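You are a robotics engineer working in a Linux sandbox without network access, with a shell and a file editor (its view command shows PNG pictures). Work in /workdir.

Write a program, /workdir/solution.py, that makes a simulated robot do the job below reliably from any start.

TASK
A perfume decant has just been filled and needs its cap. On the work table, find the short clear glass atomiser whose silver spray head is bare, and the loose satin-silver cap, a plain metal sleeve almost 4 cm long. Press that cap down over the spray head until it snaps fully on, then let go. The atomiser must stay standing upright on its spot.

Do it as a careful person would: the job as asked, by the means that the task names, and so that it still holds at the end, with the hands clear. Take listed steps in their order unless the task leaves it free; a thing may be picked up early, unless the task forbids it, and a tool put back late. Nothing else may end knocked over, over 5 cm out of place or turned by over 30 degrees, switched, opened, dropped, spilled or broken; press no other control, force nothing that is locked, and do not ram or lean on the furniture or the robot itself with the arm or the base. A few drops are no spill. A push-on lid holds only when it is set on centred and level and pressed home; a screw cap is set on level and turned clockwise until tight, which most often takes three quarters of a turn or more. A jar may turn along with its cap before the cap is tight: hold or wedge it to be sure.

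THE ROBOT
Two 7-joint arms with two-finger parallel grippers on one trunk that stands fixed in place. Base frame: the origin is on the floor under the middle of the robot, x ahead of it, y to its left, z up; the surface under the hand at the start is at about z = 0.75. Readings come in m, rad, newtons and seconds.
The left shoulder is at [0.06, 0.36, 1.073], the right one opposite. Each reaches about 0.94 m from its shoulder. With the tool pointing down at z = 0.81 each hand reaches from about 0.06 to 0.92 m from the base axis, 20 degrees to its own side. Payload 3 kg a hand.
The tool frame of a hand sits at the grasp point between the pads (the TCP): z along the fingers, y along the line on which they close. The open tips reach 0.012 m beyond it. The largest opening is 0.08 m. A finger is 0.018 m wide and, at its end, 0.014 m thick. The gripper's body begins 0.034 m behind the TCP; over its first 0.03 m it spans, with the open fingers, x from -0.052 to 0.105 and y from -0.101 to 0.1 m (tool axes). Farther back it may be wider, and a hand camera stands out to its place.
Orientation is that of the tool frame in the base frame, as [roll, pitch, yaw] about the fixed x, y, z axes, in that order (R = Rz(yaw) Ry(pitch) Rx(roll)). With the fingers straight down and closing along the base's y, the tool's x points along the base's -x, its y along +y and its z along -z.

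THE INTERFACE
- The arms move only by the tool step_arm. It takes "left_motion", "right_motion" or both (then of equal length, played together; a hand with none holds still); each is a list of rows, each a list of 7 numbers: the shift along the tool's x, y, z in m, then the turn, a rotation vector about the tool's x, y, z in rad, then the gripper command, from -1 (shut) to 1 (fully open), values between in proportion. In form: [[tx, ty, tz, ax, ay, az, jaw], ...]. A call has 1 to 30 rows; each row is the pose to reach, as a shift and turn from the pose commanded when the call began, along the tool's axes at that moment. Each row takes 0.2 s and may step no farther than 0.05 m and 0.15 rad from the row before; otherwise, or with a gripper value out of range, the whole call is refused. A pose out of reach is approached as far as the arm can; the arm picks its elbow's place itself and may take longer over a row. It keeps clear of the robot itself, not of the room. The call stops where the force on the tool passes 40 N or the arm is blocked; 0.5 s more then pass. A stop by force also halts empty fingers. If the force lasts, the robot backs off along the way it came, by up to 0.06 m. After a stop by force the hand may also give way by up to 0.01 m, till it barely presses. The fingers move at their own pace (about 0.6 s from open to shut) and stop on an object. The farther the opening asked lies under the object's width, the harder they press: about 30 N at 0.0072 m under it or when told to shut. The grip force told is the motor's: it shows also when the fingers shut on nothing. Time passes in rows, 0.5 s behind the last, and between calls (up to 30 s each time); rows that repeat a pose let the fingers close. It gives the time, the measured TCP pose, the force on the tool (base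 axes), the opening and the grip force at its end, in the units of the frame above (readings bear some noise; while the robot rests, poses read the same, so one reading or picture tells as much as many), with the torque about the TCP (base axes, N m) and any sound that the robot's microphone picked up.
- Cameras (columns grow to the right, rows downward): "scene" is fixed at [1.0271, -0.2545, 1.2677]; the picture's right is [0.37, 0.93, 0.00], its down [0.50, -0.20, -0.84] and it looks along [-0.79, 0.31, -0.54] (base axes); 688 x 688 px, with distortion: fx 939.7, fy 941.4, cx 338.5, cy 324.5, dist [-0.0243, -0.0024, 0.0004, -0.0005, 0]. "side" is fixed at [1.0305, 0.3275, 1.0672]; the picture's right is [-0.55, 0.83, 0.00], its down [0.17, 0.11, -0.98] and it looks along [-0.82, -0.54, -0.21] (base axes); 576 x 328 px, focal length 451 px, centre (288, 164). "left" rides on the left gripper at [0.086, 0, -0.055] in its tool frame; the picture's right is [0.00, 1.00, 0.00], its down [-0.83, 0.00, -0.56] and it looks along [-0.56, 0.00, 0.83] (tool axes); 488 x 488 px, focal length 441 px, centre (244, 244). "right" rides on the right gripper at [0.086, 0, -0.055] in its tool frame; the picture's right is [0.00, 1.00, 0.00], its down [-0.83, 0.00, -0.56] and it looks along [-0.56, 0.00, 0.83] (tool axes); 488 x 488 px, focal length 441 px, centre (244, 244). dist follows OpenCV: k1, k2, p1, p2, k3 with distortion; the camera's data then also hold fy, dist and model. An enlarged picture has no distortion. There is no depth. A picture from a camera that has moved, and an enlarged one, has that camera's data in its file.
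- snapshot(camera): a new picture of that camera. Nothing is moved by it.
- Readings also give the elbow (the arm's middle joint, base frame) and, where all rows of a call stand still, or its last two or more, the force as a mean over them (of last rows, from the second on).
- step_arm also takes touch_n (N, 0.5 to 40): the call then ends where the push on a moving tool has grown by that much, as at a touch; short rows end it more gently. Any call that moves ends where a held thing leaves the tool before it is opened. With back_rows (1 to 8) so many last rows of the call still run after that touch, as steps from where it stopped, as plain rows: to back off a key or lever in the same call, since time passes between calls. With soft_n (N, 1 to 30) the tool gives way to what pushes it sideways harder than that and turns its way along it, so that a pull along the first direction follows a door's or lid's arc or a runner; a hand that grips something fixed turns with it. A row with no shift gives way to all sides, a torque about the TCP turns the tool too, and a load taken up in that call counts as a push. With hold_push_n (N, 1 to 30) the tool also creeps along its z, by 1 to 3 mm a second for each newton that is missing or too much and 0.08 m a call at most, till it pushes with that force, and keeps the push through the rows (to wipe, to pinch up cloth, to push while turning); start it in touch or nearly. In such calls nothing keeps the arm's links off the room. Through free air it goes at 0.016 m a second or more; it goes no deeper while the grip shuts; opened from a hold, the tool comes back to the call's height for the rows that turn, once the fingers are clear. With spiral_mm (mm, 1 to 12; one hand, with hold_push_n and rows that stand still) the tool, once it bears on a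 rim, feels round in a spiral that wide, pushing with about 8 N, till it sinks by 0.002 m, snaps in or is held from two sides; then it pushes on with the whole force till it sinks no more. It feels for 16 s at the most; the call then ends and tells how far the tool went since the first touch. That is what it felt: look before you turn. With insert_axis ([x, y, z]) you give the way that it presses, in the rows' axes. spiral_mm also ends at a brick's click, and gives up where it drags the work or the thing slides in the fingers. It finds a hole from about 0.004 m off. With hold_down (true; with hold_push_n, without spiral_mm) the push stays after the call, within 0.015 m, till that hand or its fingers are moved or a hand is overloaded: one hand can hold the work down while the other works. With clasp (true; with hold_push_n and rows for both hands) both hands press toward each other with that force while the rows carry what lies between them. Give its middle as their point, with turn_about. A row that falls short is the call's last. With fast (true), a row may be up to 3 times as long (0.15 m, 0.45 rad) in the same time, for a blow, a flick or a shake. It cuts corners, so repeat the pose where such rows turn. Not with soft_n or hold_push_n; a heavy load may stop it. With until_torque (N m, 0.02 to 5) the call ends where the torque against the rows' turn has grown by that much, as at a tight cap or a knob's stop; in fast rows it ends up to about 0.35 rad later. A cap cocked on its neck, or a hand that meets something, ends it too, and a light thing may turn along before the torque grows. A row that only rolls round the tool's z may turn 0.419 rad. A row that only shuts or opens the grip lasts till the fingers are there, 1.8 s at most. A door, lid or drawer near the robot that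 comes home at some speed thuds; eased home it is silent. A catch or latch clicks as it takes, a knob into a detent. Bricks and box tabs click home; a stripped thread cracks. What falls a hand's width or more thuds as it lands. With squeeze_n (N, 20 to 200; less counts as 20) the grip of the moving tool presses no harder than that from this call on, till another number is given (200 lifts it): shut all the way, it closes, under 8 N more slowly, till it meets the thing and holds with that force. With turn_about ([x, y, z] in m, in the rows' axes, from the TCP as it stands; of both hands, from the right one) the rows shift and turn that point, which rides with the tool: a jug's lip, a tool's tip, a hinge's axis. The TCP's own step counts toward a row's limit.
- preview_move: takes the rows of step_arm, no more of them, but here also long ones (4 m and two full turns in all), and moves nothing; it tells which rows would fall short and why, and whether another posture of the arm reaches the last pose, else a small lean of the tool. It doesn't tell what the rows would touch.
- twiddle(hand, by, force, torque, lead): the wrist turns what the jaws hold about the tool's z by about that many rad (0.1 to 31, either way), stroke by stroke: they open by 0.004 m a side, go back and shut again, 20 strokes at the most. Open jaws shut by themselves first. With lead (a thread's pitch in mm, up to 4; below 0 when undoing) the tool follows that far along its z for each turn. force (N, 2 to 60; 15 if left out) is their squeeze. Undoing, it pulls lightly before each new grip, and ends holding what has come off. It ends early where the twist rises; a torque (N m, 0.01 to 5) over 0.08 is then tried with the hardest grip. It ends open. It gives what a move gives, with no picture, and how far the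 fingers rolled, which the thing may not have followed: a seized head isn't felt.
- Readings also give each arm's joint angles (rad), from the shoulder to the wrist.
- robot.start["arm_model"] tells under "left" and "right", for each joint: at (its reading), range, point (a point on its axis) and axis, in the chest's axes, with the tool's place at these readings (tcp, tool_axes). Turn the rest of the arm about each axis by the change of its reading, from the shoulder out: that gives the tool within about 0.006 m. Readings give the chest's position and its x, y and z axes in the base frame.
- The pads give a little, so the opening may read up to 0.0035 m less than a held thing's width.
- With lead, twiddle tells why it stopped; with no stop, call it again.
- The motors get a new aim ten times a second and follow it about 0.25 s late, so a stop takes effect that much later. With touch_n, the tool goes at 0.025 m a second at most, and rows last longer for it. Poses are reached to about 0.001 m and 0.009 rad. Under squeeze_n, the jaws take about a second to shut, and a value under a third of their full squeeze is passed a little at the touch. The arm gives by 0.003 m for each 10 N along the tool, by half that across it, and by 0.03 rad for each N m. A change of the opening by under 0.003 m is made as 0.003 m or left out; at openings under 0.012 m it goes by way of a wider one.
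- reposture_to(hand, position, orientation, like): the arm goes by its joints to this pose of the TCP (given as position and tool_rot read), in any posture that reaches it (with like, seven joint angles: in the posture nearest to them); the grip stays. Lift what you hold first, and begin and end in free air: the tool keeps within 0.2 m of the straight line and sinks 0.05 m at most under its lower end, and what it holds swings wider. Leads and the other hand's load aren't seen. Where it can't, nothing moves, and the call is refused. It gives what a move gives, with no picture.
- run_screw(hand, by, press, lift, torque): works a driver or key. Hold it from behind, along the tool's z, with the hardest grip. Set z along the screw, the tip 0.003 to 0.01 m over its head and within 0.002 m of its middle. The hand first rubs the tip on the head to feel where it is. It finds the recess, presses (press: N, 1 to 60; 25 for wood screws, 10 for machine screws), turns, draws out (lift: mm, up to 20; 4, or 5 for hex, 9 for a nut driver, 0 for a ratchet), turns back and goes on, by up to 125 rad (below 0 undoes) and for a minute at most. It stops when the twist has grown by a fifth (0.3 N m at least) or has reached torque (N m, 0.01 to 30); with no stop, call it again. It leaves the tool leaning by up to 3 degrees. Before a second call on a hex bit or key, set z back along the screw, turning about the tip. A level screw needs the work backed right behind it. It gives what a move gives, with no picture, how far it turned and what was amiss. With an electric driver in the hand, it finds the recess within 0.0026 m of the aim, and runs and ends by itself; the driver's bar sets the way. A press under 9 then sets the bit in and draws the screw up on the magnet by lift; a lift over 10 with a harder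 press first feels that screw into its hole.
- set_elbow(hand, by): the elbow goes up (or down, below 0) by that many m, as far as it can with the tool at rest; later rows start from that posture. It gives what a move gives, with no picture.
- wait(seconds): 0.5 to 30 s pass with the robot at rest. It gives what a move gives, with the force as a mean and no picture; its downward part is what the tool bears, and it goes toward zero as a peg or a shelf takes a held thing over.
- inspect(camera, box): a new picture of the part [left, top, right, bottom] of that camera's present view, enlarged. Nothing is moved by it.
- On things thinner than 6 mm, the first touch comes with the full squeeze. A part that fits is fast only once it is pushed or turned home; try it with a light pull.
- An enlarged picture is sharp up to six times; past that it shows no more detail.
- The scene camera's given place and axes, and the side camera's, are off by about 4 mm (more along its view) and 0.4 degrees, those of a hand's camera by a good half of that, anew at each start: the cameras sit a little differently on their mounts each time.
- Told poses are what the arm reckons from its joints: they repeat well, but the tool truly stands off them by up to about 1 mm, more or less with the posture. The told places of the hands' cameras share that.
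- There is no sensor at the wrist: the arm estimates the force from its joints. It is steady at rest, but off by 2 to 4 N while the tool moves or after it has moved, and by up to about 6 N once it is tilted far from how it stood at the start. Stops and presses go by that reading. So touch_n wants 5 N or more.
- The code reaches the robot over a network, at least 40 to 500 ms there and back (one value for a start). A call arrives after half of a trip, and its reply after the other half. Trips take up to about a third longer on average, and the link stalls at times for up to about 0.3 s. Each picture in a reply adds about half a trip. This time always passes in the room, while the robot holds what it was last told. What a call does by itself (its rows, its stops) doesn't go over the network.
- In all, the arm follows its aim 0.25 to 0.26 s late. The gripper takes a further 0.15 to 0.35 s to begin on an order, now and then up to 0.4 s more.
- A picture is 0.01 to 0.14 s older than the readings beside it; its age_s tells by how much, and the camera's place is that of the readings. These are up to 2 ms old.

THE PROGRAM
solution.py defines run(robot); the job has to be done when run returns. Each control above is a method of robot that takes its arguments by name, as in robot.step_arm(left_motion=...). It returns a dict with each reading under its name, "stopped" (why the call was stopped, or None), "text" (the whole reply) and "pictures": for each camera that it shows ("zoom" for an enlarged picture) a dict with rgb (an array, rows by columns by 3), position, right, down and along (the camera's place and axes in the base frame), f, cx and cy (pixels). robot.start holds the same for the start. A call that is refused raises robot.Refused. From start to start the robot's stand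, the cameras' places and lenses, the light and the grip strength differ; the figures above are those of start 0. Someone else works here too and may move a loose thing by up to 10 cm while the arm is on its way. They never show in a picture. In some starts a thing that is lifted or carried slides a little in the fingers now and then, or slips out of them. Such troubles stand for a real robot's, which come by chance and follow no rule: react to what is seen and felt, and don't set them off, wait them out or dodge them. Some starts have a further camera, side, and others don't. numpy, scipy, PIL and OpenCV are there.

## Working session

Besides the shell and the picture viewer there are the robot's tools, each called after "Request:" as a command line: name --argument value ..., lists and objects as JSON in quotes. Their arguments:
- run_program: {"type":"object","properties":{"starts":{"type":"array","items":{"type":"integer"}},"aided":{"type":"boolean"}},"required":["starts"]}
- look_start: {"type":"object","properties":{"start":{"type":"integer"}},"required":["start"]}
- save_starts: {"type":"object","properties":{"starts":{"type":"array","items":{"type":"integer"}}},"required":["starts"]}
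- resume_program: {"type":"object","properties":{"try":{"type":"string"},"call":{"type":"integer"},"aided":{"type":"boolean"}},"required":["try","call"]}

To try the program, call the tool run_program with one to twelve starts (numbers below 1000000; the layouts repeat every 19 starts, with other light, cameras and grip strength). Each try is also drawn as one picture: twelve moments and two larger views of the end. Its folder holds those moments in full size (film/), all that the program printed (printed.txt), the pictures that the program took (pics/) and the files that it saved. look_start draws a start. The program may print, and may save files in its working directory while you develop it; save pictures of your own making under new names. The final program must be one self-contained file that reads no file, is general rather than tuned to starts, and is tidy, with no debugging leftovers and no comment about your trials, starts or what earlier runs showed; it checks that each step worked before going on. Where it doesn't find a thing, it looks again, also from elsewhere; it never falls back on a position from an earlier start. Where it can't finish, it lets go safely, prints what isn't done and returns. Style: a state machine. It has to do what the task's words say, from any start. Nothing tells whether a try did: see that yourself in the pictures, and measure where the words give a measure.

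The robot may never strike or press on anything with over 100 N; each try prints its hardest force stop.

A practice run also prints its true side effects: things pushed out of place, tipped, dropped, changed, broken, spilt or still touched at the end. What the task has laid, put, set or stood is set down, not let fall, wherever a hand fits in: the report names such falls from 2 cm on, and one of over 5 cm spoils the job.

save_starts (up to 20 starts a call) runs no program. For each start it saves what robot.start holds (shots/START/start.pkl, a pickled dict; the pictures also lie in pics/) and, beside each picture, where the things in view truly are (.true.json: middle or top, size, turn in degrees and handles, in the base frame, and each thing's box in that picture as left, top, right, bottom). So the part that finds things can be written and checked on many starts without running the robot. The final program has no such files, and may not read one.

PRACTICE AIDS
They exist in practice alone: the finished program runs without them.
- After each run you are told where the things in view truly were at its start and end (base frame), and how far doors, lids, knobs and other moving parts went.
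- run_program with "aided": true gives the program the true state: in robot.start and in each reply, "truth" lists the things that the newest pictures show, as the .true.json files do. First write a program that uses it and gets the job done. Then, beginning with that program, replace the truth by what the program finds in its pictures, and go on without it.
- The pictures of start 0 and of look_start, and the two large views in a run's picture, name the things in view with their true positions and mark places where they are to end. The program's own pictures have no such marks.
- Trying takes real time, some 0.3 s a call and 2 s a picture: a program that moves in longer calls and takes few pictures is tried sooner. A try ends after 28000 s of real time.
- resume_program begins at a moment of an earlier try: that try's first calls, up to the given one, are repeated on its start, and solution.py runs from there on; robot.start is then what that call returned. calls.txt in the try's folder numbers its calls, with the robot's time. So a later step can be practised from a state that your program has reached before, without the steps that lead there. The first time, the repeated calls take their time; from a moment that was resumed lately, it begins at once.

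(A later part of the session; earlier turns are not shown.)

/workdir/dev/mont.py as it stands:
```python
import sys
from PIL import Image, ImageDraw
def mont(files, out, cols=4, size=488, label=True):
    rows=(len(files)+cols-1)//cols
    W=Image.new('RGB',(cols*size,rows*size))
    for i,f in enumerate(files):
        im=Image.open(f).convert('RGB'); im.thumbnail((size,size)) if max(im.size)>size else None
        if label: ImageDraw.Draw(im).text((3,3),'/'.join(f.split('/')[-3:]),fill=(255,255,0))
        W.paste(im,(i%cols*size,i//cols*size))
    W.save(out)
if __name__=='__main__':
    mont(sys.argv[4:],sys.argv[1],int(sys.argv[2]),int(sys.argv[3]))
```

Request:
run_program --starts '[200,201,202,203,204,205,206,207,208,209]'

```text
start 200: the program ran to its end; ended at 81 s after 74 calls; force stops 0; side effects: none; picture: runs/037_start200/film.png
truly, at the start (base frame, m): spray pump middle [0.52, -0.09, 0.787], turned 90.0 degrees; toner cap middle [0.751, -0.264, 0.918], turned 178.0 degrees; test tube middle [0.75, 0.117, 0.832], turned 90.0 degrees; test tube middle [0.752, 0.142, 0.832], turned 90.0 degrees; test tube middle [0.748, 0.092, 0.832], turned 90.0 degrees; toner bottle middle [0.751, -0.264, 0.835], turned 178.0 degrees; long satin overcap middle [0.52, 0.05, 0.768], turned 90.0 degrees; test tube middle [0.753, 0.167, 0.832], turned 90.0 degrees; test tube middle [0.746, 0.067, 0.832], turned 90.0 degrees; square sample cap middle [0.781, 0.14, 0.842], turned 86.0 degrees; square sample cap middle [0.782, 0.165, 0.838], turned 98.0 degrees; wide sample cap middle [0.777, 0.09, 0.82], turned 90.0 degrees; sample cap middle [0.783, -0.239, 0.815], turned 90.0 degrees; sample cap middle [0.792, -0.261, 0.814], turned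 90.0 degrees; short silver-capped atomiser button middle [0.52, -0.09, 0.817], slid to -0.0 (shut 0.0, open 0.003); lettered box lid middle [0.622, -0.504, 0.778], turned 91.0 degrees
truly, at the end (base frame, m): spray pump middle [0.52, -0.09, 0.787], turned 90.0 degrees; long satin overcap middle [0.52, -0.09, 0.816], turned 90.0 degrees; short silver-capped atomiser button middle [0.52, -0.09, 0.817], slid to -0.0 (shut 0.0, open 0.003); short silver-capped perfume atomiser middle [0.52, -0.09, 0.777], turned 90.0 degrees; toner cap middle [0.751, -0.264, 0.918], turned 178.0 degrees; flacon cap middle [0.733, -0.071, 0.764], turned 84.0 degrees; flacon cap middle [0.729, -0.179, 0.764], turned 93.0 degrees; test tube middle [0.746, 0.067, 0.832], turned 90.0 degrees; test tube middle [0.748, 0.092, 0.832], turned 90.0 degrees; toner bottle middle [0.751, -0.264, 0.835], turned 178.0 degrees; dropper cap middle [0.797, 0.0, 0.806], turned 125.0 degrees; large storage basket middle [0.626, 0.482, 0.83], turned 89.0 degrees; test tube middle [0.75, 0.117, 0.832], turned 90.0 degrees; sample cap middle [0.783, -0.239, 0.815], turned 90.0 degrees; black perfume flacon middle [0.786, -0.077, 0.764], turned 84.0 degrees; wide sample cap middle [0.777, 0.09, 0.82], turned 90.0 degrees
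truly, parts that move: short silver-capped atomiser button slides from 0 (shut) to 3 (open) mm: -0 at the start, -0 to -0 on the way, -0 at the end
The cap is snapped on and the atomiser stands upright.

start 201: the program ran to its end; ended at 133 s after 106 calls; force stops 0; side effects: none; picture: runs/037_start201/film.png
truly, at the start (base frame, m): spray pump middle [0.57, -0.09, 0.787], turned 90.0 degrees; long satin overcap middle [0.57, 0.05, 0.768], turned 90.0 degrees; toner cap middle [0.801, -0.264, 0.918], turned 178.0 degrees; test tube middle [0.803, 0.167, 0.832], turned 90.0 degrees; test tube middle [0.802, 0.142, 0.832], turned 90.0 degrees; test tube middle [0.8, 0.117, 0.832], turned 90.0 degrees; test tube middle [0.798, 0.092, 0.832], turned 90.0 degrees; square sample cap middle [0.832, 0.165, 0.838], turned 98.0 degrees; square sample cap middle [0.831, 0.14, 0.842], turned 86.0 degrees; large storage basket middle [0.676, 0.482, 0.83], turned 89.0 degrees; test tube middle [0.796, 0.067, 0.832], turned 90.0 degrees; lettered box lid middle [0.672, -0.504, 0.778], turned 91.0 degrees; toner bottle middle [0.801, -0.264, 0.835], turned 178.0 degrees; short silver-capped atomiser button middle [0.57, -0.09, 0.817], slid to -0.0 (shut 0.0, open 0.003); red-capped sample vial middle [0.832, 0.165, 0.796], turned 98.0 degrees; slim glass vial middle [0.83, 0.346, 0.819], turned 88.0 degrees
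truly, at the end (base frame, m): spray pump middle [0.57, -0.09, 0.787], turned 90.0 degrees; long satin overcap middle [0.57, -0.09, 0.816], turned 77.0 degrees; short silver-capped atomiser button middle [0.57, -0.09, 0.817], slid to -0.0 (shut 0.0, open 0.003); short silver-capped perfume atomiser middle [0.57, -0.09, 0.777], turned 90.0 degrees; toner cap middle [0.801, -0.264, 0.918], turned 178.0 degrees; flacon cap middle [0.783, -0.071, 0.764], turned 84.0 degrees; flacon cap middle [0.779, -0.179, 0.764], turned 93.0 degrees; test tube middle [0.796, 0.067, 0.832], turned 90.0 degrees; test tube middle [0.798, 0.092, 0.832], turned 90.0 degrees; toner bottle middle [0.801, -0.264, 0.835], turned 178.0 degrees; dropper cap middle [0.847, 0.0, 0.806], turned 125.0 degrees; test tube middle [0.8, 0.117, 0.832], turned 90.0 degrees; sample cap middle [0.833, -0.239, 0.815], turned 90.0 degrees; black perfume flacon middle [0.836, -0.077, 0.764], turned 84.0 degrees; wide sample cap middle [0.827, 0.09, 0.82], turned 90.0 degrees; green perfume flacon middle [0.831, -0.176, 0.764], turned 93.0 degrees
truly, parts that move: short silver-capped atomiser button slides from 0 (shut) to 3 (open) mm: -0 at the start, -0 to -0 on the way, -0 at the end
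The cap is snapped on and the atomiser stands upright.

start 202: the program ran to its end; ended at 112 s after 73 calls; force stops 0; side effects: none; picture: runs/037_start202/film.png
truly, at the start (base frame, m): spray pump middle [0.52, -0.09, 0.787], turned 90.0 degrees; toner cap middle [0.751, -0.264, 0.918], turned 178.0 degrees; toner bottle middle [0.751, -0.264, 0.835], turned 178.0 degrees; test tube middle [0.753, 0.167, 0.832], turned 90.0 degrees; test tube middle [0.752, 0.142, 0.832], turned 90.0 degrees; square sample cap middle [0.781, 0.14, 0.842], turned 86.0 degrees; test tube middle [0.75, 0.117, 0.832], turned 90.0 degrees; square sample cap middle [0.782, 0.165, 0.838], turned 98.0 degrees; test tube middle [0.748, 0.092, 0.832], turned 90.0 degrees; test tube middle [0.746, 0.067, 0.832], turned 90.0 degrees; wide sample cap middle [0.777, 0.09, 0.82], turned 90.0 degrees; wide sample cap middle [0.808, -0.26, 0.813], turned 90.0 degrees; short silver-capped atomiser button middle [0.52, -0.09, 0.817], slid to -0.0 (shut 0.0, open 0.003); red-capped sample vial middle [0.782, 0.165, 0.796], turned 98.0 degrees; yellow-capped sample vial middle [0.781, 0.14, 0.798], turned 86.0 degrees; flacon cap middle [0.729, -0.179, 0.764], turned 93.0 degrees
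truly, at the end (base frame, m): spray pump middle [0.52, -0.09, 0.787], turned 90.0 degrees; long satin overcap middle [0.52, -0.09, 0.816], turned 90.0 degrees; short silver-capped atomiser button middle [0.52, -0.09, 0.817], slid to -0.0 (shut 0.0, open 0.003); short silver-capped perfume atomiser middle [0.52, -0.09, 0.777], turned 90.0 degrees; toner cap middle [0.751, -0.264, 0.918], turned 178.0 degrees; flacon cap middle [0.733, -0.071, 0.764], turned 84.0 degrees; flacon cap middle [0.729, -0.179, 0.764], turned 93.0 degrees; test tube middle [0.746, 0.067, 0.832], turned 90.0 degrees; test tube middle [0.748, 0.092, 0.832], turned 90.0 degrees; toner bottle middle [0.751, -0.264, 0.835], turned 178.0 degrees; dropper cap middle [0.797, 0.0, 0.806], turned 125.0 degrees; large storage basket middle [0.626, 0.482, 0.83], turned 89.0 degrees; sample cap middle [0.783, -0.239, 0.815], turned 90.0 degrees; test tube middle [0.75, 0.117, 0.832], turned 90.0 degrees; black perfume flacon middle [0.786, -0.077, 0.764], turned 84.0 degrees; wide sample cap middle [0.777, 0.09, 0.82], turned 90.0 degrees
truly, parts that move: short silver-capped atomiser button slides from 0 (shut) to 3 (open) mm: -0 at the start, -0 to -0 on the way, -0 at the end
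The cap is snapped on and the atomiser stands upright.

start 203: the program ran to its end; ended at 84 s after 72 calls; force stops 0; side effects: none; picture: runs/037_start203/film.png
truly, at the start (base frame, m): spray pump middle [0.57, -0.09, 0.787], turned 90.0 degrees; toner cap middle [0.801, -0.264, 0.918], turned 178.0 degrees; long satin overcap middle [0.57, 0.05, 0.768], turned 90.0 degrees; lettered box lid middle [0.672, -0.504, 0.778], turned 91.0 degrees; test tube middle [0.802, 0.142, 0.832], turned 90.0 degrees; test tube middle [0.803, 0.167, 0.832], turned 90.0 degrees; test tube middle [0.8, 0.117, 0.832], turned 90.0 degrees; toner bottle middle [0.801, -0.264, 0.835], turned 178.0 degrees; test tube middle [0.798, 0.092, 0.832], turned 90.0 degrees; flat gift box middle [0.672, -0.504, 0.77], turned 91.0 degrees; test tube middle [0.796, 0.067, 0.832], turned 90.0 degrees; square sample cap middle [0.832, 0.165, 0.838], turned 98.0 degrees; short silver-capped atomiser button middle [0.57, -0.09, 0.817], slid to -0.0 (shut 0.0, open 0.003); wide sample cap middle [0.827, 0.09, 0.82], turned 90.0 degrees; sample cap middle [0.833, -0.239, 0.815], turned 90.0 degrees; sample cap middle [0.842, -0.261, 0.814], turned 90.0 degrees
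truly, at the end (base frame, m): spray pump middle [0.569, -0.089, 0.787], turned 90.0 degrees; long satin overcap middle [0.569, -0.089, 0.816], turned 90.0 degrees; short silver-capped atomiser button middle [0.569, -0.089, 0.817], slid to -0.0 (shut 0.0, open 0.003); short silver-capped perfume atomiser middle [0.569, -0.089, 0.777], turned 90.0 degrees; toner cap middle [0.801, -0.264, 0.918], turned 178.0 degrees; flacon cap middle [0.783, -0.071, 0.764], turned 84.0 degrees; flacon cap middle [0.779, -0.179, 0.764], turned 93.0 degrees; spray pump middle [0.827, -0.076, 0.765], turned 84.0 degrees; test tube middle [0.796, 0.067, 0.832], turned 90.0 degrees; spray pump middle [0.822, -0.176, 0.765], turned 93.0 degrees; test tube middle [0.798, 0.092, 0.832], turned 90.0 degrees; toner bottle middle [0.801, -0.264, 0.835], turned 178.0 degrees; dropper cap middle [0.847, 0.0, 0.806], turned 125.0 degrees; sample cap middle [0.833, -0.239, 0.815], turned 90.0 degrees; test tube middle [0.8, 0.117, 0.832], turned 90.0 degrees; black perfume flacon middle [0.836, -0.077, 0.764], turned 84.0 degrees
truly, parts that move: short silver-capped atomiser button slides from 0 (shut) to 3 (open) mm: -0 at the start, -0 to -0 on the way, -0 at the end
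The cap is snapped on and the atomiser stands upright.

start 204: the program ran to its end; ended at 87 s after 70 calls; force stops 0; side effects: none; picture: runs/037_start204/film.png
truly, at the start (base frame, m): spray pump middle [0.57, -0.09, 0.787], turned 90.0 degrees; long satin overcap middle [0.57, 0.05, 0.768], turned 90.0 degrees; toner cap middle [0.801, -0.264, 0.918], turned 178.0 degrees; test tube middle [0.803, 0.167, 0.832], turned 90.0 degrees; test tube middle [0.802, 0.142, 0.832], turned 90.0 degrees; short silver-capped atomiser button middle [0.57, -0.09, 0.817], slid to -0.0 (shut 0.0, open 0.003); test tube middle [0.8, 0.117, 0.832], turned 90.0 degrees; test tube middle [0.798, 0.092, 0.832], turned 90.0 degrees; square sample cap middle [0.831, 0.14, 0.842], turned 86.0 degrees; test tube middle [0.796, 0.067, 0.832], turned 90.0 degrees; short silver-capped perfume atomiser middle [0.57, -0.09, 0.777], turned 90.0 degrees; wide sample cap middle [0.827, 0.09, 0.82], turned 90.0 degrees; toner bottle middle [0.801, -0.264, 0.835], turned 178.0 degrees; test tube rack middle [0.813, 0.104, 0.786], turned 86.0 degrees; gold-capped sample vial middle [0.827, 0.09, 0.787], turned 90.0 degrees; sample cap middle [0.833, -0.239, 0.815], turned 90.0 degrees
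truly, at the end (base frame, m): spray pump middle [0.571, -0.089, 0.787], turned 90.0 degrees; long satin overcap middle [0.571, -0.089, 0.816], turned 90.0 degrees; short silver-capped atomiser button middle [0.571, -0.089, 0.817], slid to -0.0 (shut 0.0, open 0.003); short silver-capped perfume atomiser middle [0.571, -0.089, 0.777], turned 90.0 degrees; toner cap middle [0.801, -0.264, 0.918], turned 178.0 degrees; flacon cap middle [0.783, -0.071, 0.764], turned 84.0 degrees; flacon cap middle [0.779, -0.179, 0.764], turned 93.0 degrees; test tube middle [0.796, 0.067, 0.832], turned 90.0 degrees; test tube middle [0.798, 0.092, 0.832], turned 90.0 degrees; toner bottle middle [0.801, -0.264, 0.835], turned 178.0 degrees; dropper cap middle [0.847, 0.0, 0.806], turned 125.0 degrees; sample cap middle [0.833, -0.239, 0.815], turned 90.0 degrees; test tube middle [0.8, 0.117, 0.832], turned 90.0 degrees; black perfume flacon middle [0.836, -0.077, 0.764], turned 84.0 degrees; wide sample cap middle [0.827, 0.09, 0.82], turned 90.0 degrees; green perfume flacon middle [0.831, -0.176, 0.764], turned 93.0 degrees
truly, parts that move: short silver-capped atomiser button slides from 0 (shut) to 3 (open) mm: -0 at the start, -0 to -0 on the way, -0 at the end
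The cap is snapped on and the atomiser stands upright.

start 205: the program ran to its end; ended at 102 s after 72 calls; force stops 0; side effects: none; picture: runs/037_start205/film.png
truly, at the start (base frame, m): spray pump middle [0.57, -0.09, 0.787], turned 90.0 degrees; toner cap middle [0.801, -0.264, 0.918], turned 178.0 degrees; lettered box lid middle [0.672, -0.504, 0.778], turned 91.0 degrees; toner bottle middle [0.801, -0.264, 0.835], turned 178.0 degrees; long satin overcap middle [0.57, 0.05, 0.768], turned 90.0 degrees; short silver-capped atomiser button middle [0.57, -0.09, 0.817], slid to -0.0 (shut 0.0, open 0.003); test tube middle [0.803, 0.167, 0.832], turned 90.0 degrees; test tube middle [0.802, 0.142, 0.832], turned 90.0 degrees; test tube middle [0.8, 0.117, 0.832], turned 90.0 degrees; test tube middle [0.798, 0.092, 0.832], turned 90.0 degrees; test tube middle [0.796, 0.067, 0.832], turned 90.0 degrees; square sample cap middle [0.831, 0.14, 0.842], turned 86.0 degrees; square sample cap middle [0.832, 0.165, 0.838], turned 98.0 degrees; short silver-capped perfume atomiser middle [0.57, -0.09, 0.777], turned 90.0 degrees; flacon cap middle [0.779, -0.179, 0.764], turned 93.0 degrees; large storage basket middle [0.676, 0.482, 0.83], turned 89.0 degrees
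truly, at the end (base frame, m): spray pump middle [0.57, -0.089, 0.787], turned 90.0 degrees; long satin overcap middle [0.57, -0.089, 0.816], turned 90.0 degrees; short silver-capped atomiser button middle [0.57, -0.089, 0.817], slid to -0.0 (shut 0.0, open 0.003); short silver-capped perfume atomiser middle [0.57, -0.089, 0.777], turned 90.0 degrees; toner cap middle [0.801, -0.264, 0.918], turned 178.0 degrees; flacon cap middle [0.783, -0.071, 0.764], turned 84.0 degrees; flacon cap middle [0.779, -0.179, 0.764], turned 93.0 degrees; test tube middle [0.796, 0.067, 0.832], turned 90.0 degrees; test tube middle [0.798, 0.092, 0.832], turned 90.0 degrees; toner bottle middle [0.801, -0.264, 0.835], turned 178.0 degrees; dropper cap middle [0.847, 0.0, 0.806], turned 125.0 degrees; test tube middle [0.8, 0.117, 0.832], turned 90.0 degrees; sample cap middle [0.833, -0.239, 0.815], turned 90.0 degrees; black perfume flacon middle [0.836, -0.077, 0.764], turned 84.0 degrees; wide sample cap middle [0.827, 0.09, 0.82], turned 90.0 degrees; dropper bottle middle [0.847, 0.0, 0.785], turned 125.0 degrees
truly, parts that move: short silver-capped atomiser button slides from 0 (shut) to 3 (open) mm: -0 at the start, -0 to -0 on the way, -0 at the end
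The cap is snapped on and the atomiser stands upright.

start 206: the program ran to its end; ended at 103 s after 81 calls; force stops 0; side effects: none; picture: runs/037_start206/film.png
truly, at the start (base frame, m): spray pump middle [0.57, -0.09, 0.787], turned 90.0 degrees; short silver-capped atomiser button middle [0.57, -0.09, 0.817], slid to -0.0 (shut 0.0, open 0.003); short silver-capped perfume atomiser middle [0.57, -0.09, 0.777], turned 90.0 degrees; toner cap middle [0.801, -0.264, 0.918], turned 178.0 degrees; long satin overcap middle [0.57, 0.05, 0.768], turned 90.0 degrees; toner bottle middle [0.801, -0.264, 0.835], turned 178.0 degrees; flacon cap middle [0.779, -0.179, 0.764], turned 93.0 degrees; lettered box lid middle [0.672, -0.504, 0.778], turned 91.0 degrees; sample cap middle [0.833, -0.239, 0.815], turned 90.0 degrees; sample cap middle [0.842, -0.261, 0.814], turned 90.0 degrees; flat gift box middle [0.672, -0.504, 0.77], turned 91.0 degrees; test tube middle [0.803, 0.167, 0.832], turned 90.0 degrees; test tube middle [0.802, 0.142, 0.832], turned 90.0 degrees; white-capped sample tube middle [0.833, -0.239, 0.781], turned 90.0 degrees; wide sample cap middle [0.858, -0.26, 0.813], turned 90.0 degrees; test tube middle [0.8, 0.117, 0.832], turned 90.0 degrees
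truly, at the end (base frame, m): spray pump middle [0.57, -0.089, 0.787], turned 90.0 degrees; long satin overcap middle [0.57, -0.089, 0.816], turned 90.0 degrees; short silver-capped atomiser button middle [0.57, -0.089, 0.817], slid to -0.0 (shut 0.0, open 0.003); short silver-capped perfume atomiser middle [0.57, -0.089, 0.777], turned 90.0 degrees; toner cap middle [0.801, -0.264, 0.918], turned 178.0 degrees; flacon cap middle [0.783, -0.071, 0.764], turned 84.0 degrees; flacon cap middle [0.779, -0.179, 0.764], turned 93.0 degrees; test tube middle [0.796, 0.067, 0.832], turned 90.0 degrees; test tube middle [0.798, 0.092, 0.832], turned 90.0 degrees; toner bottle middle [0.801, -0.264, 0.835], turned 178.0 degrees; dropper cap middle [0.847, 0.0, 0.806], turned 125.0 degrees; test tube middle [0.8, 0.117, 0.832], turned 90.0 degrees; sample cap middle [0.833, -0.239, 0.815], turned 90.0 degrees; black perfume flacon middle [0.836, -0.077, 0.764], turned 84.0 degrees; wide sample cap middle [0.827, 0.09, 0.82], turned 90.0 degrees; green perfume flacon middle [0.831, -0.176, 0.764], turned 93.0 degrees
truly, parts that move: short silver-capped atomiser button slides from 0 (shut) to 3 (open) mm: -0 at the start, -0 to -0 on the way, -0 at the end
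The cap is snapped on and the atomiser stands upright.

start 207: the program ran to its end; ended at 83 s after 69 calls; force stops 0; side effects: none; picture: runs/037_start207/film.png
truly, at the start (base frame, m): spray pump middle [0.57, -0.09, 0.787], turned 90.0 degrees; toner cap middle [0.801, -0.264, 0.918], turned 178.0 degrees; toner bottle middle [0.801, -0.264, 0.835], turned 178.0 degrees; short silver-capped atomiser button middle [0.57, -0.09, 0.817], slid to -0.0 (shut 0.0, open 0.003); sample cap middle [0.842, -0.261, 0.814], turned 90.0 degrees; wide sample cap middle [0.858, -0.26, 0.813], turned 90.0 degrees; lettered box lid middle [0.672, -0.504, 0.778], turned 91.0 degrees; flacon cap middle [0.779, -0.179, 0.764], turned 93.0 degrees; short silver-capped perfume atomiser middle [0.57, -0.09, 0.777], turned 90.0 degrees; long satin overcap middle [0.57, 0.05, 0.768], turned 90.0 degrees; yellow-capped sample tube middle [0.842, -0.261, 0.781], turned 90.0 degrees; flat gift box middle [0.672, -0.504, 0.77], turned 91.0 degrees; wide frosted sample tube middle [0.858, -0.26, 0.78], turned 90.0 degrees; green perfume flacon middle [0.831, -0.176, 0.764], turned 93.0 degrees; flacon cap middle [0.783, -0.071, 0.764], turned 84.0 degrees; test tube middle [0.802, 0.142, 0.832], turned 90.0 degrees
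truly, at the end (base frame, m): spray pump middle [0.571, -0.09, 0.787], turned 90.0 degrees; long satin overcap middle [0.571, -0.09, 0.816], turned 90.0 degrees; short silver-capped atomiser button middle [0.571, -0.09, 0.817], slid to -0.0 (shut 0.0, open 0.003); short silver-capped perfume atomiser middle [0.571, -0.09, 0.777], turned 90.0 degrees; toner cap middle [0.801, -0.264, 0.918], turned 178.0 degrees; flacon cap middle [0.783, -0.071, 0.764], turned 84.0 degrees; flacon cap middle [0.779, -0.179, 0.764], turned 93.0 degrees; test tube middle [0.796, 0.067, 0.832], turned 90.0 degrees; test tube middle [0.798, 0.092, 0.832], turned 90.0 degrees; toner bottle middle [0.801, -0.264, 0.835], turned 178.0 degrees; dropper cap middle [0.846, -0.001, 0.806], turned 125.0 degrees; sample cap middle [0.833, -0.239, 0.815], turned 90.0 degrees; test tube middle [0.8, 0.117, 0.832], turned 90.0 degrees; black perfume flacon middle [0.836, -0.077, 0.764], turned 84.0 degrees; wide sample cap middle [0.827, 0.09, 0.82], turned 90.0 degrees; green perfume flacon middle [0.831, -0.176, 0.764], turned 93.0 degrees
truly, parts that move: short silver-capped atomiser button slides from 0 (shut) to 3 (open) mm: -0 at the start, -0 to -0 on the way, -0 at the end
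The cap is snapped on and the atomiser stands upright.

start 208: the program ran to its end; ended at 76 s after 67 calls; force stops 0; side effects: none; picture: runs/037_start208/film.png
truly, at the start (base frame, m): spray pump middle [0.57, -0.09, 0.787], turned 90.0 degrees; toner cap middle [0.801, -0.264, 0.918], turned 178.0 degrees; long satin overcap middle [0.57, 0.05, 0.768], turned 90.0 degrees; test tube middle [0.803, 0.167, 0.832], turned 90.0 degrees; test tube middle [0.802, 0.142, 0.832], turned 90.0 degrees; test tube middle [0.8, 0.117, 0.832], turned 90.0 degrees; test tube middle [0.798, 0.092, 0.832], turned 90.0 degrees; toner bottle middle [0.801, -0.264, 0.835], turned 178.0 degrees; test tube middle [0.796, 0.067, 0.832], turned 90.0 degrees; square sample cap middle [0.831, 0.14, 0.842], turned 86.0 degrees; square sample cap middle [0.832, 0.165, 0.838], turned 98.0 degrees; lettered box lid middle [0.672, -0.504, 0.778], turned 91.0 degrees; short silver-capped atomiser button middle [0.57, -0.09, 0.817], slid to -0.0 (shut 0.0, open 0.003); wide sample cap middle [0.827, 0.09, 0.82], turned 90.0 degrees; sample cap middle [0.833, -0.239, 0.815], turned 90.0 degrees; sample cap middle [0.842, -0.261, 0.814], turned 90.0 degrees
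truly, at the end (base frame, m): spray pump middle [0.57, -0.089, 0.787], turned 90.0 degrees; long satin overcap middle [0.57, -0.089, 0.816], turned 90.0 degrees; short silver-capped atomiser button middle [0.57, -0.089, 0.817], slid to -0.0 (shut 0.0, open 0.003); short silver-capped perfume atomiser middle [0.57, -0.089, 0.777], turned 90.0 degrees; toner cap middle [0.801, -0.264, 0.918], turned 178.0 degrees; flacon cap middle [0.783, -0.071, 0.764], turned 84.0 degrees; flacon cap middle [0.779, -0.179, 0.764], turned 93.0 degrees; test tube middle [0.796, 0.067, 0.832], turned 90.0 degrees; test tube middle [0.798, 0.092, 0.832], turned 90.0 degrees; toner bottle middle [0.801, -0.264, 0.835], turned 178.0 degrees; dropper cap middle [0.847, 0.0, 0.806], turned 125.0 degrees; sample cap middle [0.833, -0.239, 0.815], turned 90.0 degrees; test tube middle [0.8, 0.117, 0.832], turned 90.0 degrees; black perfume flacon middle [0.836, -0.077, 0.764], turned 84.0 degrees; wide sample cap middle [0.827, 0.09, 0.82], turned 90.0 degrees; green perfume flacon middle [0.831, -0.176, 0.764], turned 93.0 degrees
truly, parts that move: short silver-capped atomiser button slides from 0 (shut) to 3 (open) mm: -0 at the start, -0 to -0 on the way, -0 at the end
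The cap is snapped on and the atomiser stands upright.

start 209: the program ran to its end; ended at 96 s after 80 calls; force stops 0; side effects: none; picture: runs/037_start209/film.png
truly, at the start (base frame, m): spray pump middle [0.62, -0.09, 0.787], turned 90.0 degrees; short silver-capped atomiser button middle [0.62, -0.09, 0.817], slid to -0.0 (shut 0.0, open 0.003); long satin overcap middle [0.62, 0.05, 0.768], turned 90.0 degrees; short silver-capped perfume atomiser middle [0.62, -0.09, 0.777], turned 90.0 degrees; test tube middle [0.85, 0.117, 0.832], turned 90.0 degrees; test tube middle [0.848, 0.092, 0.832], turned 90.0 degrees; test tube middle [0.852, 0.142, 0.832], turned 90.0 degrees; test tube middle [0.846, 0.067, 0.832], turned 90.0 degrees; test tube middle [0.853, 0.167, 0.832], turned 90.0 degrees; square sample cap middle [0.881, 0.14, 0.842], turned 86.0 degrees; square sample cap middle [0.882, 0.165, 0.838], turned 98.0 degrees; lettered box lid middle [0.722, -0.504, 0.778], turned 91.0 degrees; toner bottle middle [0.851, -0.264, 0.835], turned 178.0 degrees; test tube rack middle [0.863, 0.104, 0.786], turned 86.0 degrees; flat gift box middle [0.722, -0.504, 0.77], turned 91.0 degrees; red-capped sample vial middle [0.882, 0.165, 0.796], turned 98.0 degrees
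truly, at the end (base frame, m): spray pump middle [0.62, -0.09, 0.787], turned 90.0 degrees; long satin overcap middle [0.62, -0.09, 0.816], turned 90.0 degrees; short silver-capped atomiser button middle [0.62, -0.09, 0.817], slid to -0.0 (shut 0.0, open 0.003); short silver-capped perfume atomiser middle [0.62, -0.09, 0.777], turned 90.0 degrees; flacon cap middle [0.833, -0.071, 0.764], turned 84.0 degrees; flacon cap middle [0.829, -0.179, 0.764], turned 93.0 degrees; test tube middle [0.846, 0.067, 0.832], turned 90.0 degrees; test tube middle [0.848, 0.092, 0.832], turned 90.0 degrees; toner bottle middle [0.851, -0.264, 0.835], turned 178.0 degrees; dropper cap middle [0.897, 0.0, 0.806], turned 125.0 degrees; test tube middle [0.85, 0.117, 0.832], turned 90.0 degrees; sample cap middle [0.883, -0.239, 0.815], turned 90.0 degrees; black perfume flacon middle [0.886, -0.077, 0.764], turned 84.0 degrees; wide sample cap middle [0.877, 0.09, 0.82], turned 90.0 degrees; dropper bottle middle [0.897, 0.0, 0.785], turned 125.0 degrees; green perfume flacon middle [0.881, -0.176, 0.764], turned 93.0 degrees
truly, parts that move: short silver-capped atomiser button slides from 0 (shut) to 3 (open) mm: -0 at the start, -0 to -0 on the way, -0 at the end
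The cap is snapped on and the atomiser stands upright.
```

```bash
cd /workdir && ls runs/037_start201; head -c 500 runs/037_start201/calls.txt; echo; for s in 200 201 202 203 204 205 206 207 208 209; do f=runs/037_start$s/calls.txt; echo "$s snap=$(grep -c -i 'snap\b' $f) thud=$(grep -c thud $f) left=$(grep -c 'left the tool' $f) stopped=$(grep -c stopped $f)"; done; grep -n -i -e 'stopped' -e heard runs/037_start201/calls.txt | cut -c1-220
```

```text
calls.txt
film
film.png
pics
printed.txt
solution.py
1 1.5 s step_arm
2 4.6 s step_arm
3 8.1 s step_arm
4 8.4 s snapshot
5 9.1 s inspect
6 11.1 s step_arm
7 11.3 s inspect
8 13.4 s step_arm
9 13.6 s snapshot
10 14.1 s inspect
11 16.0 s step_arm
12 16.3 s inspect
13 18.2 s step_arm
14 19.5 s step_arm
15 21.5 s step_arm
16 21.8 s inspect
17 24.1 s step_arm
18 24.4 s inspect
19 25.5 s step_arm
20 27.7 s step_arm
21 27.9 s inspect
22 30.2 s step_arm
23 30.4 s inspect
24 32.6 s step_arm
25 32.8 s inspect
26 33.9 s step_arm
27 35.9 s step_arm
28 37.0 s 
200 snap=0 thud=0 left=0 stopped=0
201 snap=0 thud=0 left=0 stopped=0
202 snap=0 thud=0 left=0 stopped=0
203 snap=0 thud=0 left=0 stopped=0
204 snap=0 thud=0 left=0 stopped=0
205 snap=0 thud=0 left=0 stopped=0
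206 snap=0 thud=0 left=0 stopped=0
207 snap=0 thud=0 left=0 stopped=0
208 snap=0 thud=0 left=0 stopped=0
209 snap=0 thud=0 left=0 stopped=0
```

View /workdir/runs/037_start201/film.png

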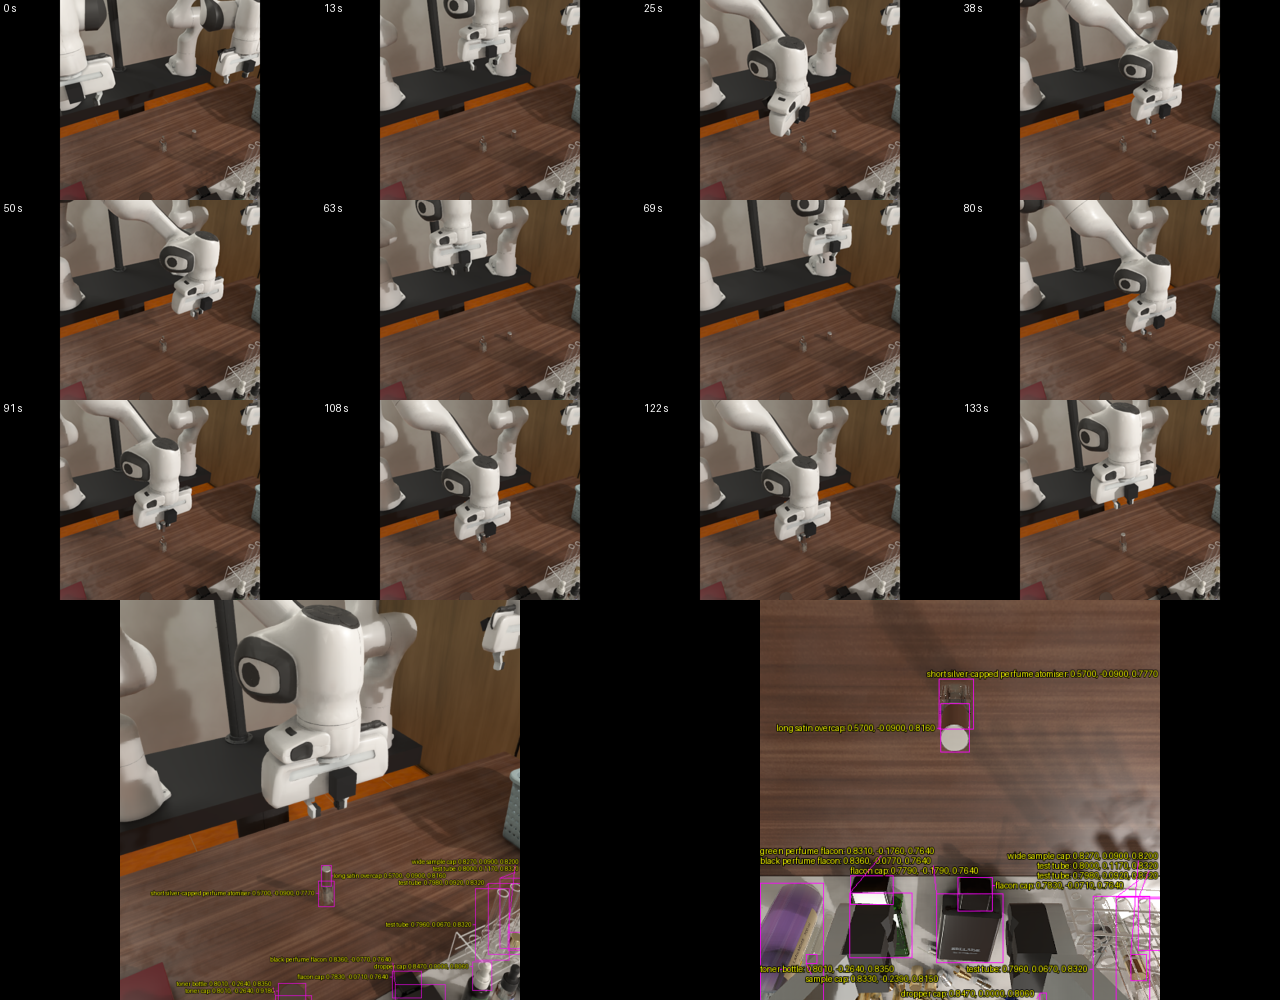

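```bash
cd /workdir && sed -n 29,50p runs/037_start201/calls.txt | tr '\n' ';'; echo; ls runs/037_start201/pics | grep png | sed -n 10,26p | tr '\n' ' '; echo; for s in 200 202 203 204 205 206 207 208 209; do echo -n "$s:$(grep -c snapshot runs/037_start$s/calls.txt) "; done; python3 dev/mont.py dev/fp.png 6 230 $(ls runs/037_start201/pics/*.png | sed -n 16,27p)
```

```text
29 37.2 s snapshot;30 37.9 s inspect;31 38.4 s inspect;32 38.9 s inspect;33 41.8 s step_arm;34 42.1 s inspect;35 44.6 s step_arm;36 44.9 s inspect;37 46.4 s step_arm;38 47.7 s step_arm;39 48.0 s inspect;40 50.1 s step_arm;41 50.4 s inspect;42 51.9 s step_arm;43 53.4 s step_arm;44 54.9 s step_arm;45 56.7 s step_arm;46 58.4 s step_arm;47 60.5 s step_arm;48 60.8 s snapshot;49 61.5 s inspect;50 63.4 s step_arm;
014_zoom.png 019_zoom.png 021_zoom.png 025_zoom.png 027_zoom.png 030_zoom.png 034_right.png 035_zoom.png 037_zoom.png 038_zoom.png 040_zoom.png 043_zoom.png 046_zoom.png 049_zoom.png 057_right.png 058_zoom.png 061_zoom.png 
200:3 202:3 203:3 204:3 205:3 206:3 207:3 208:3 209:3 
```

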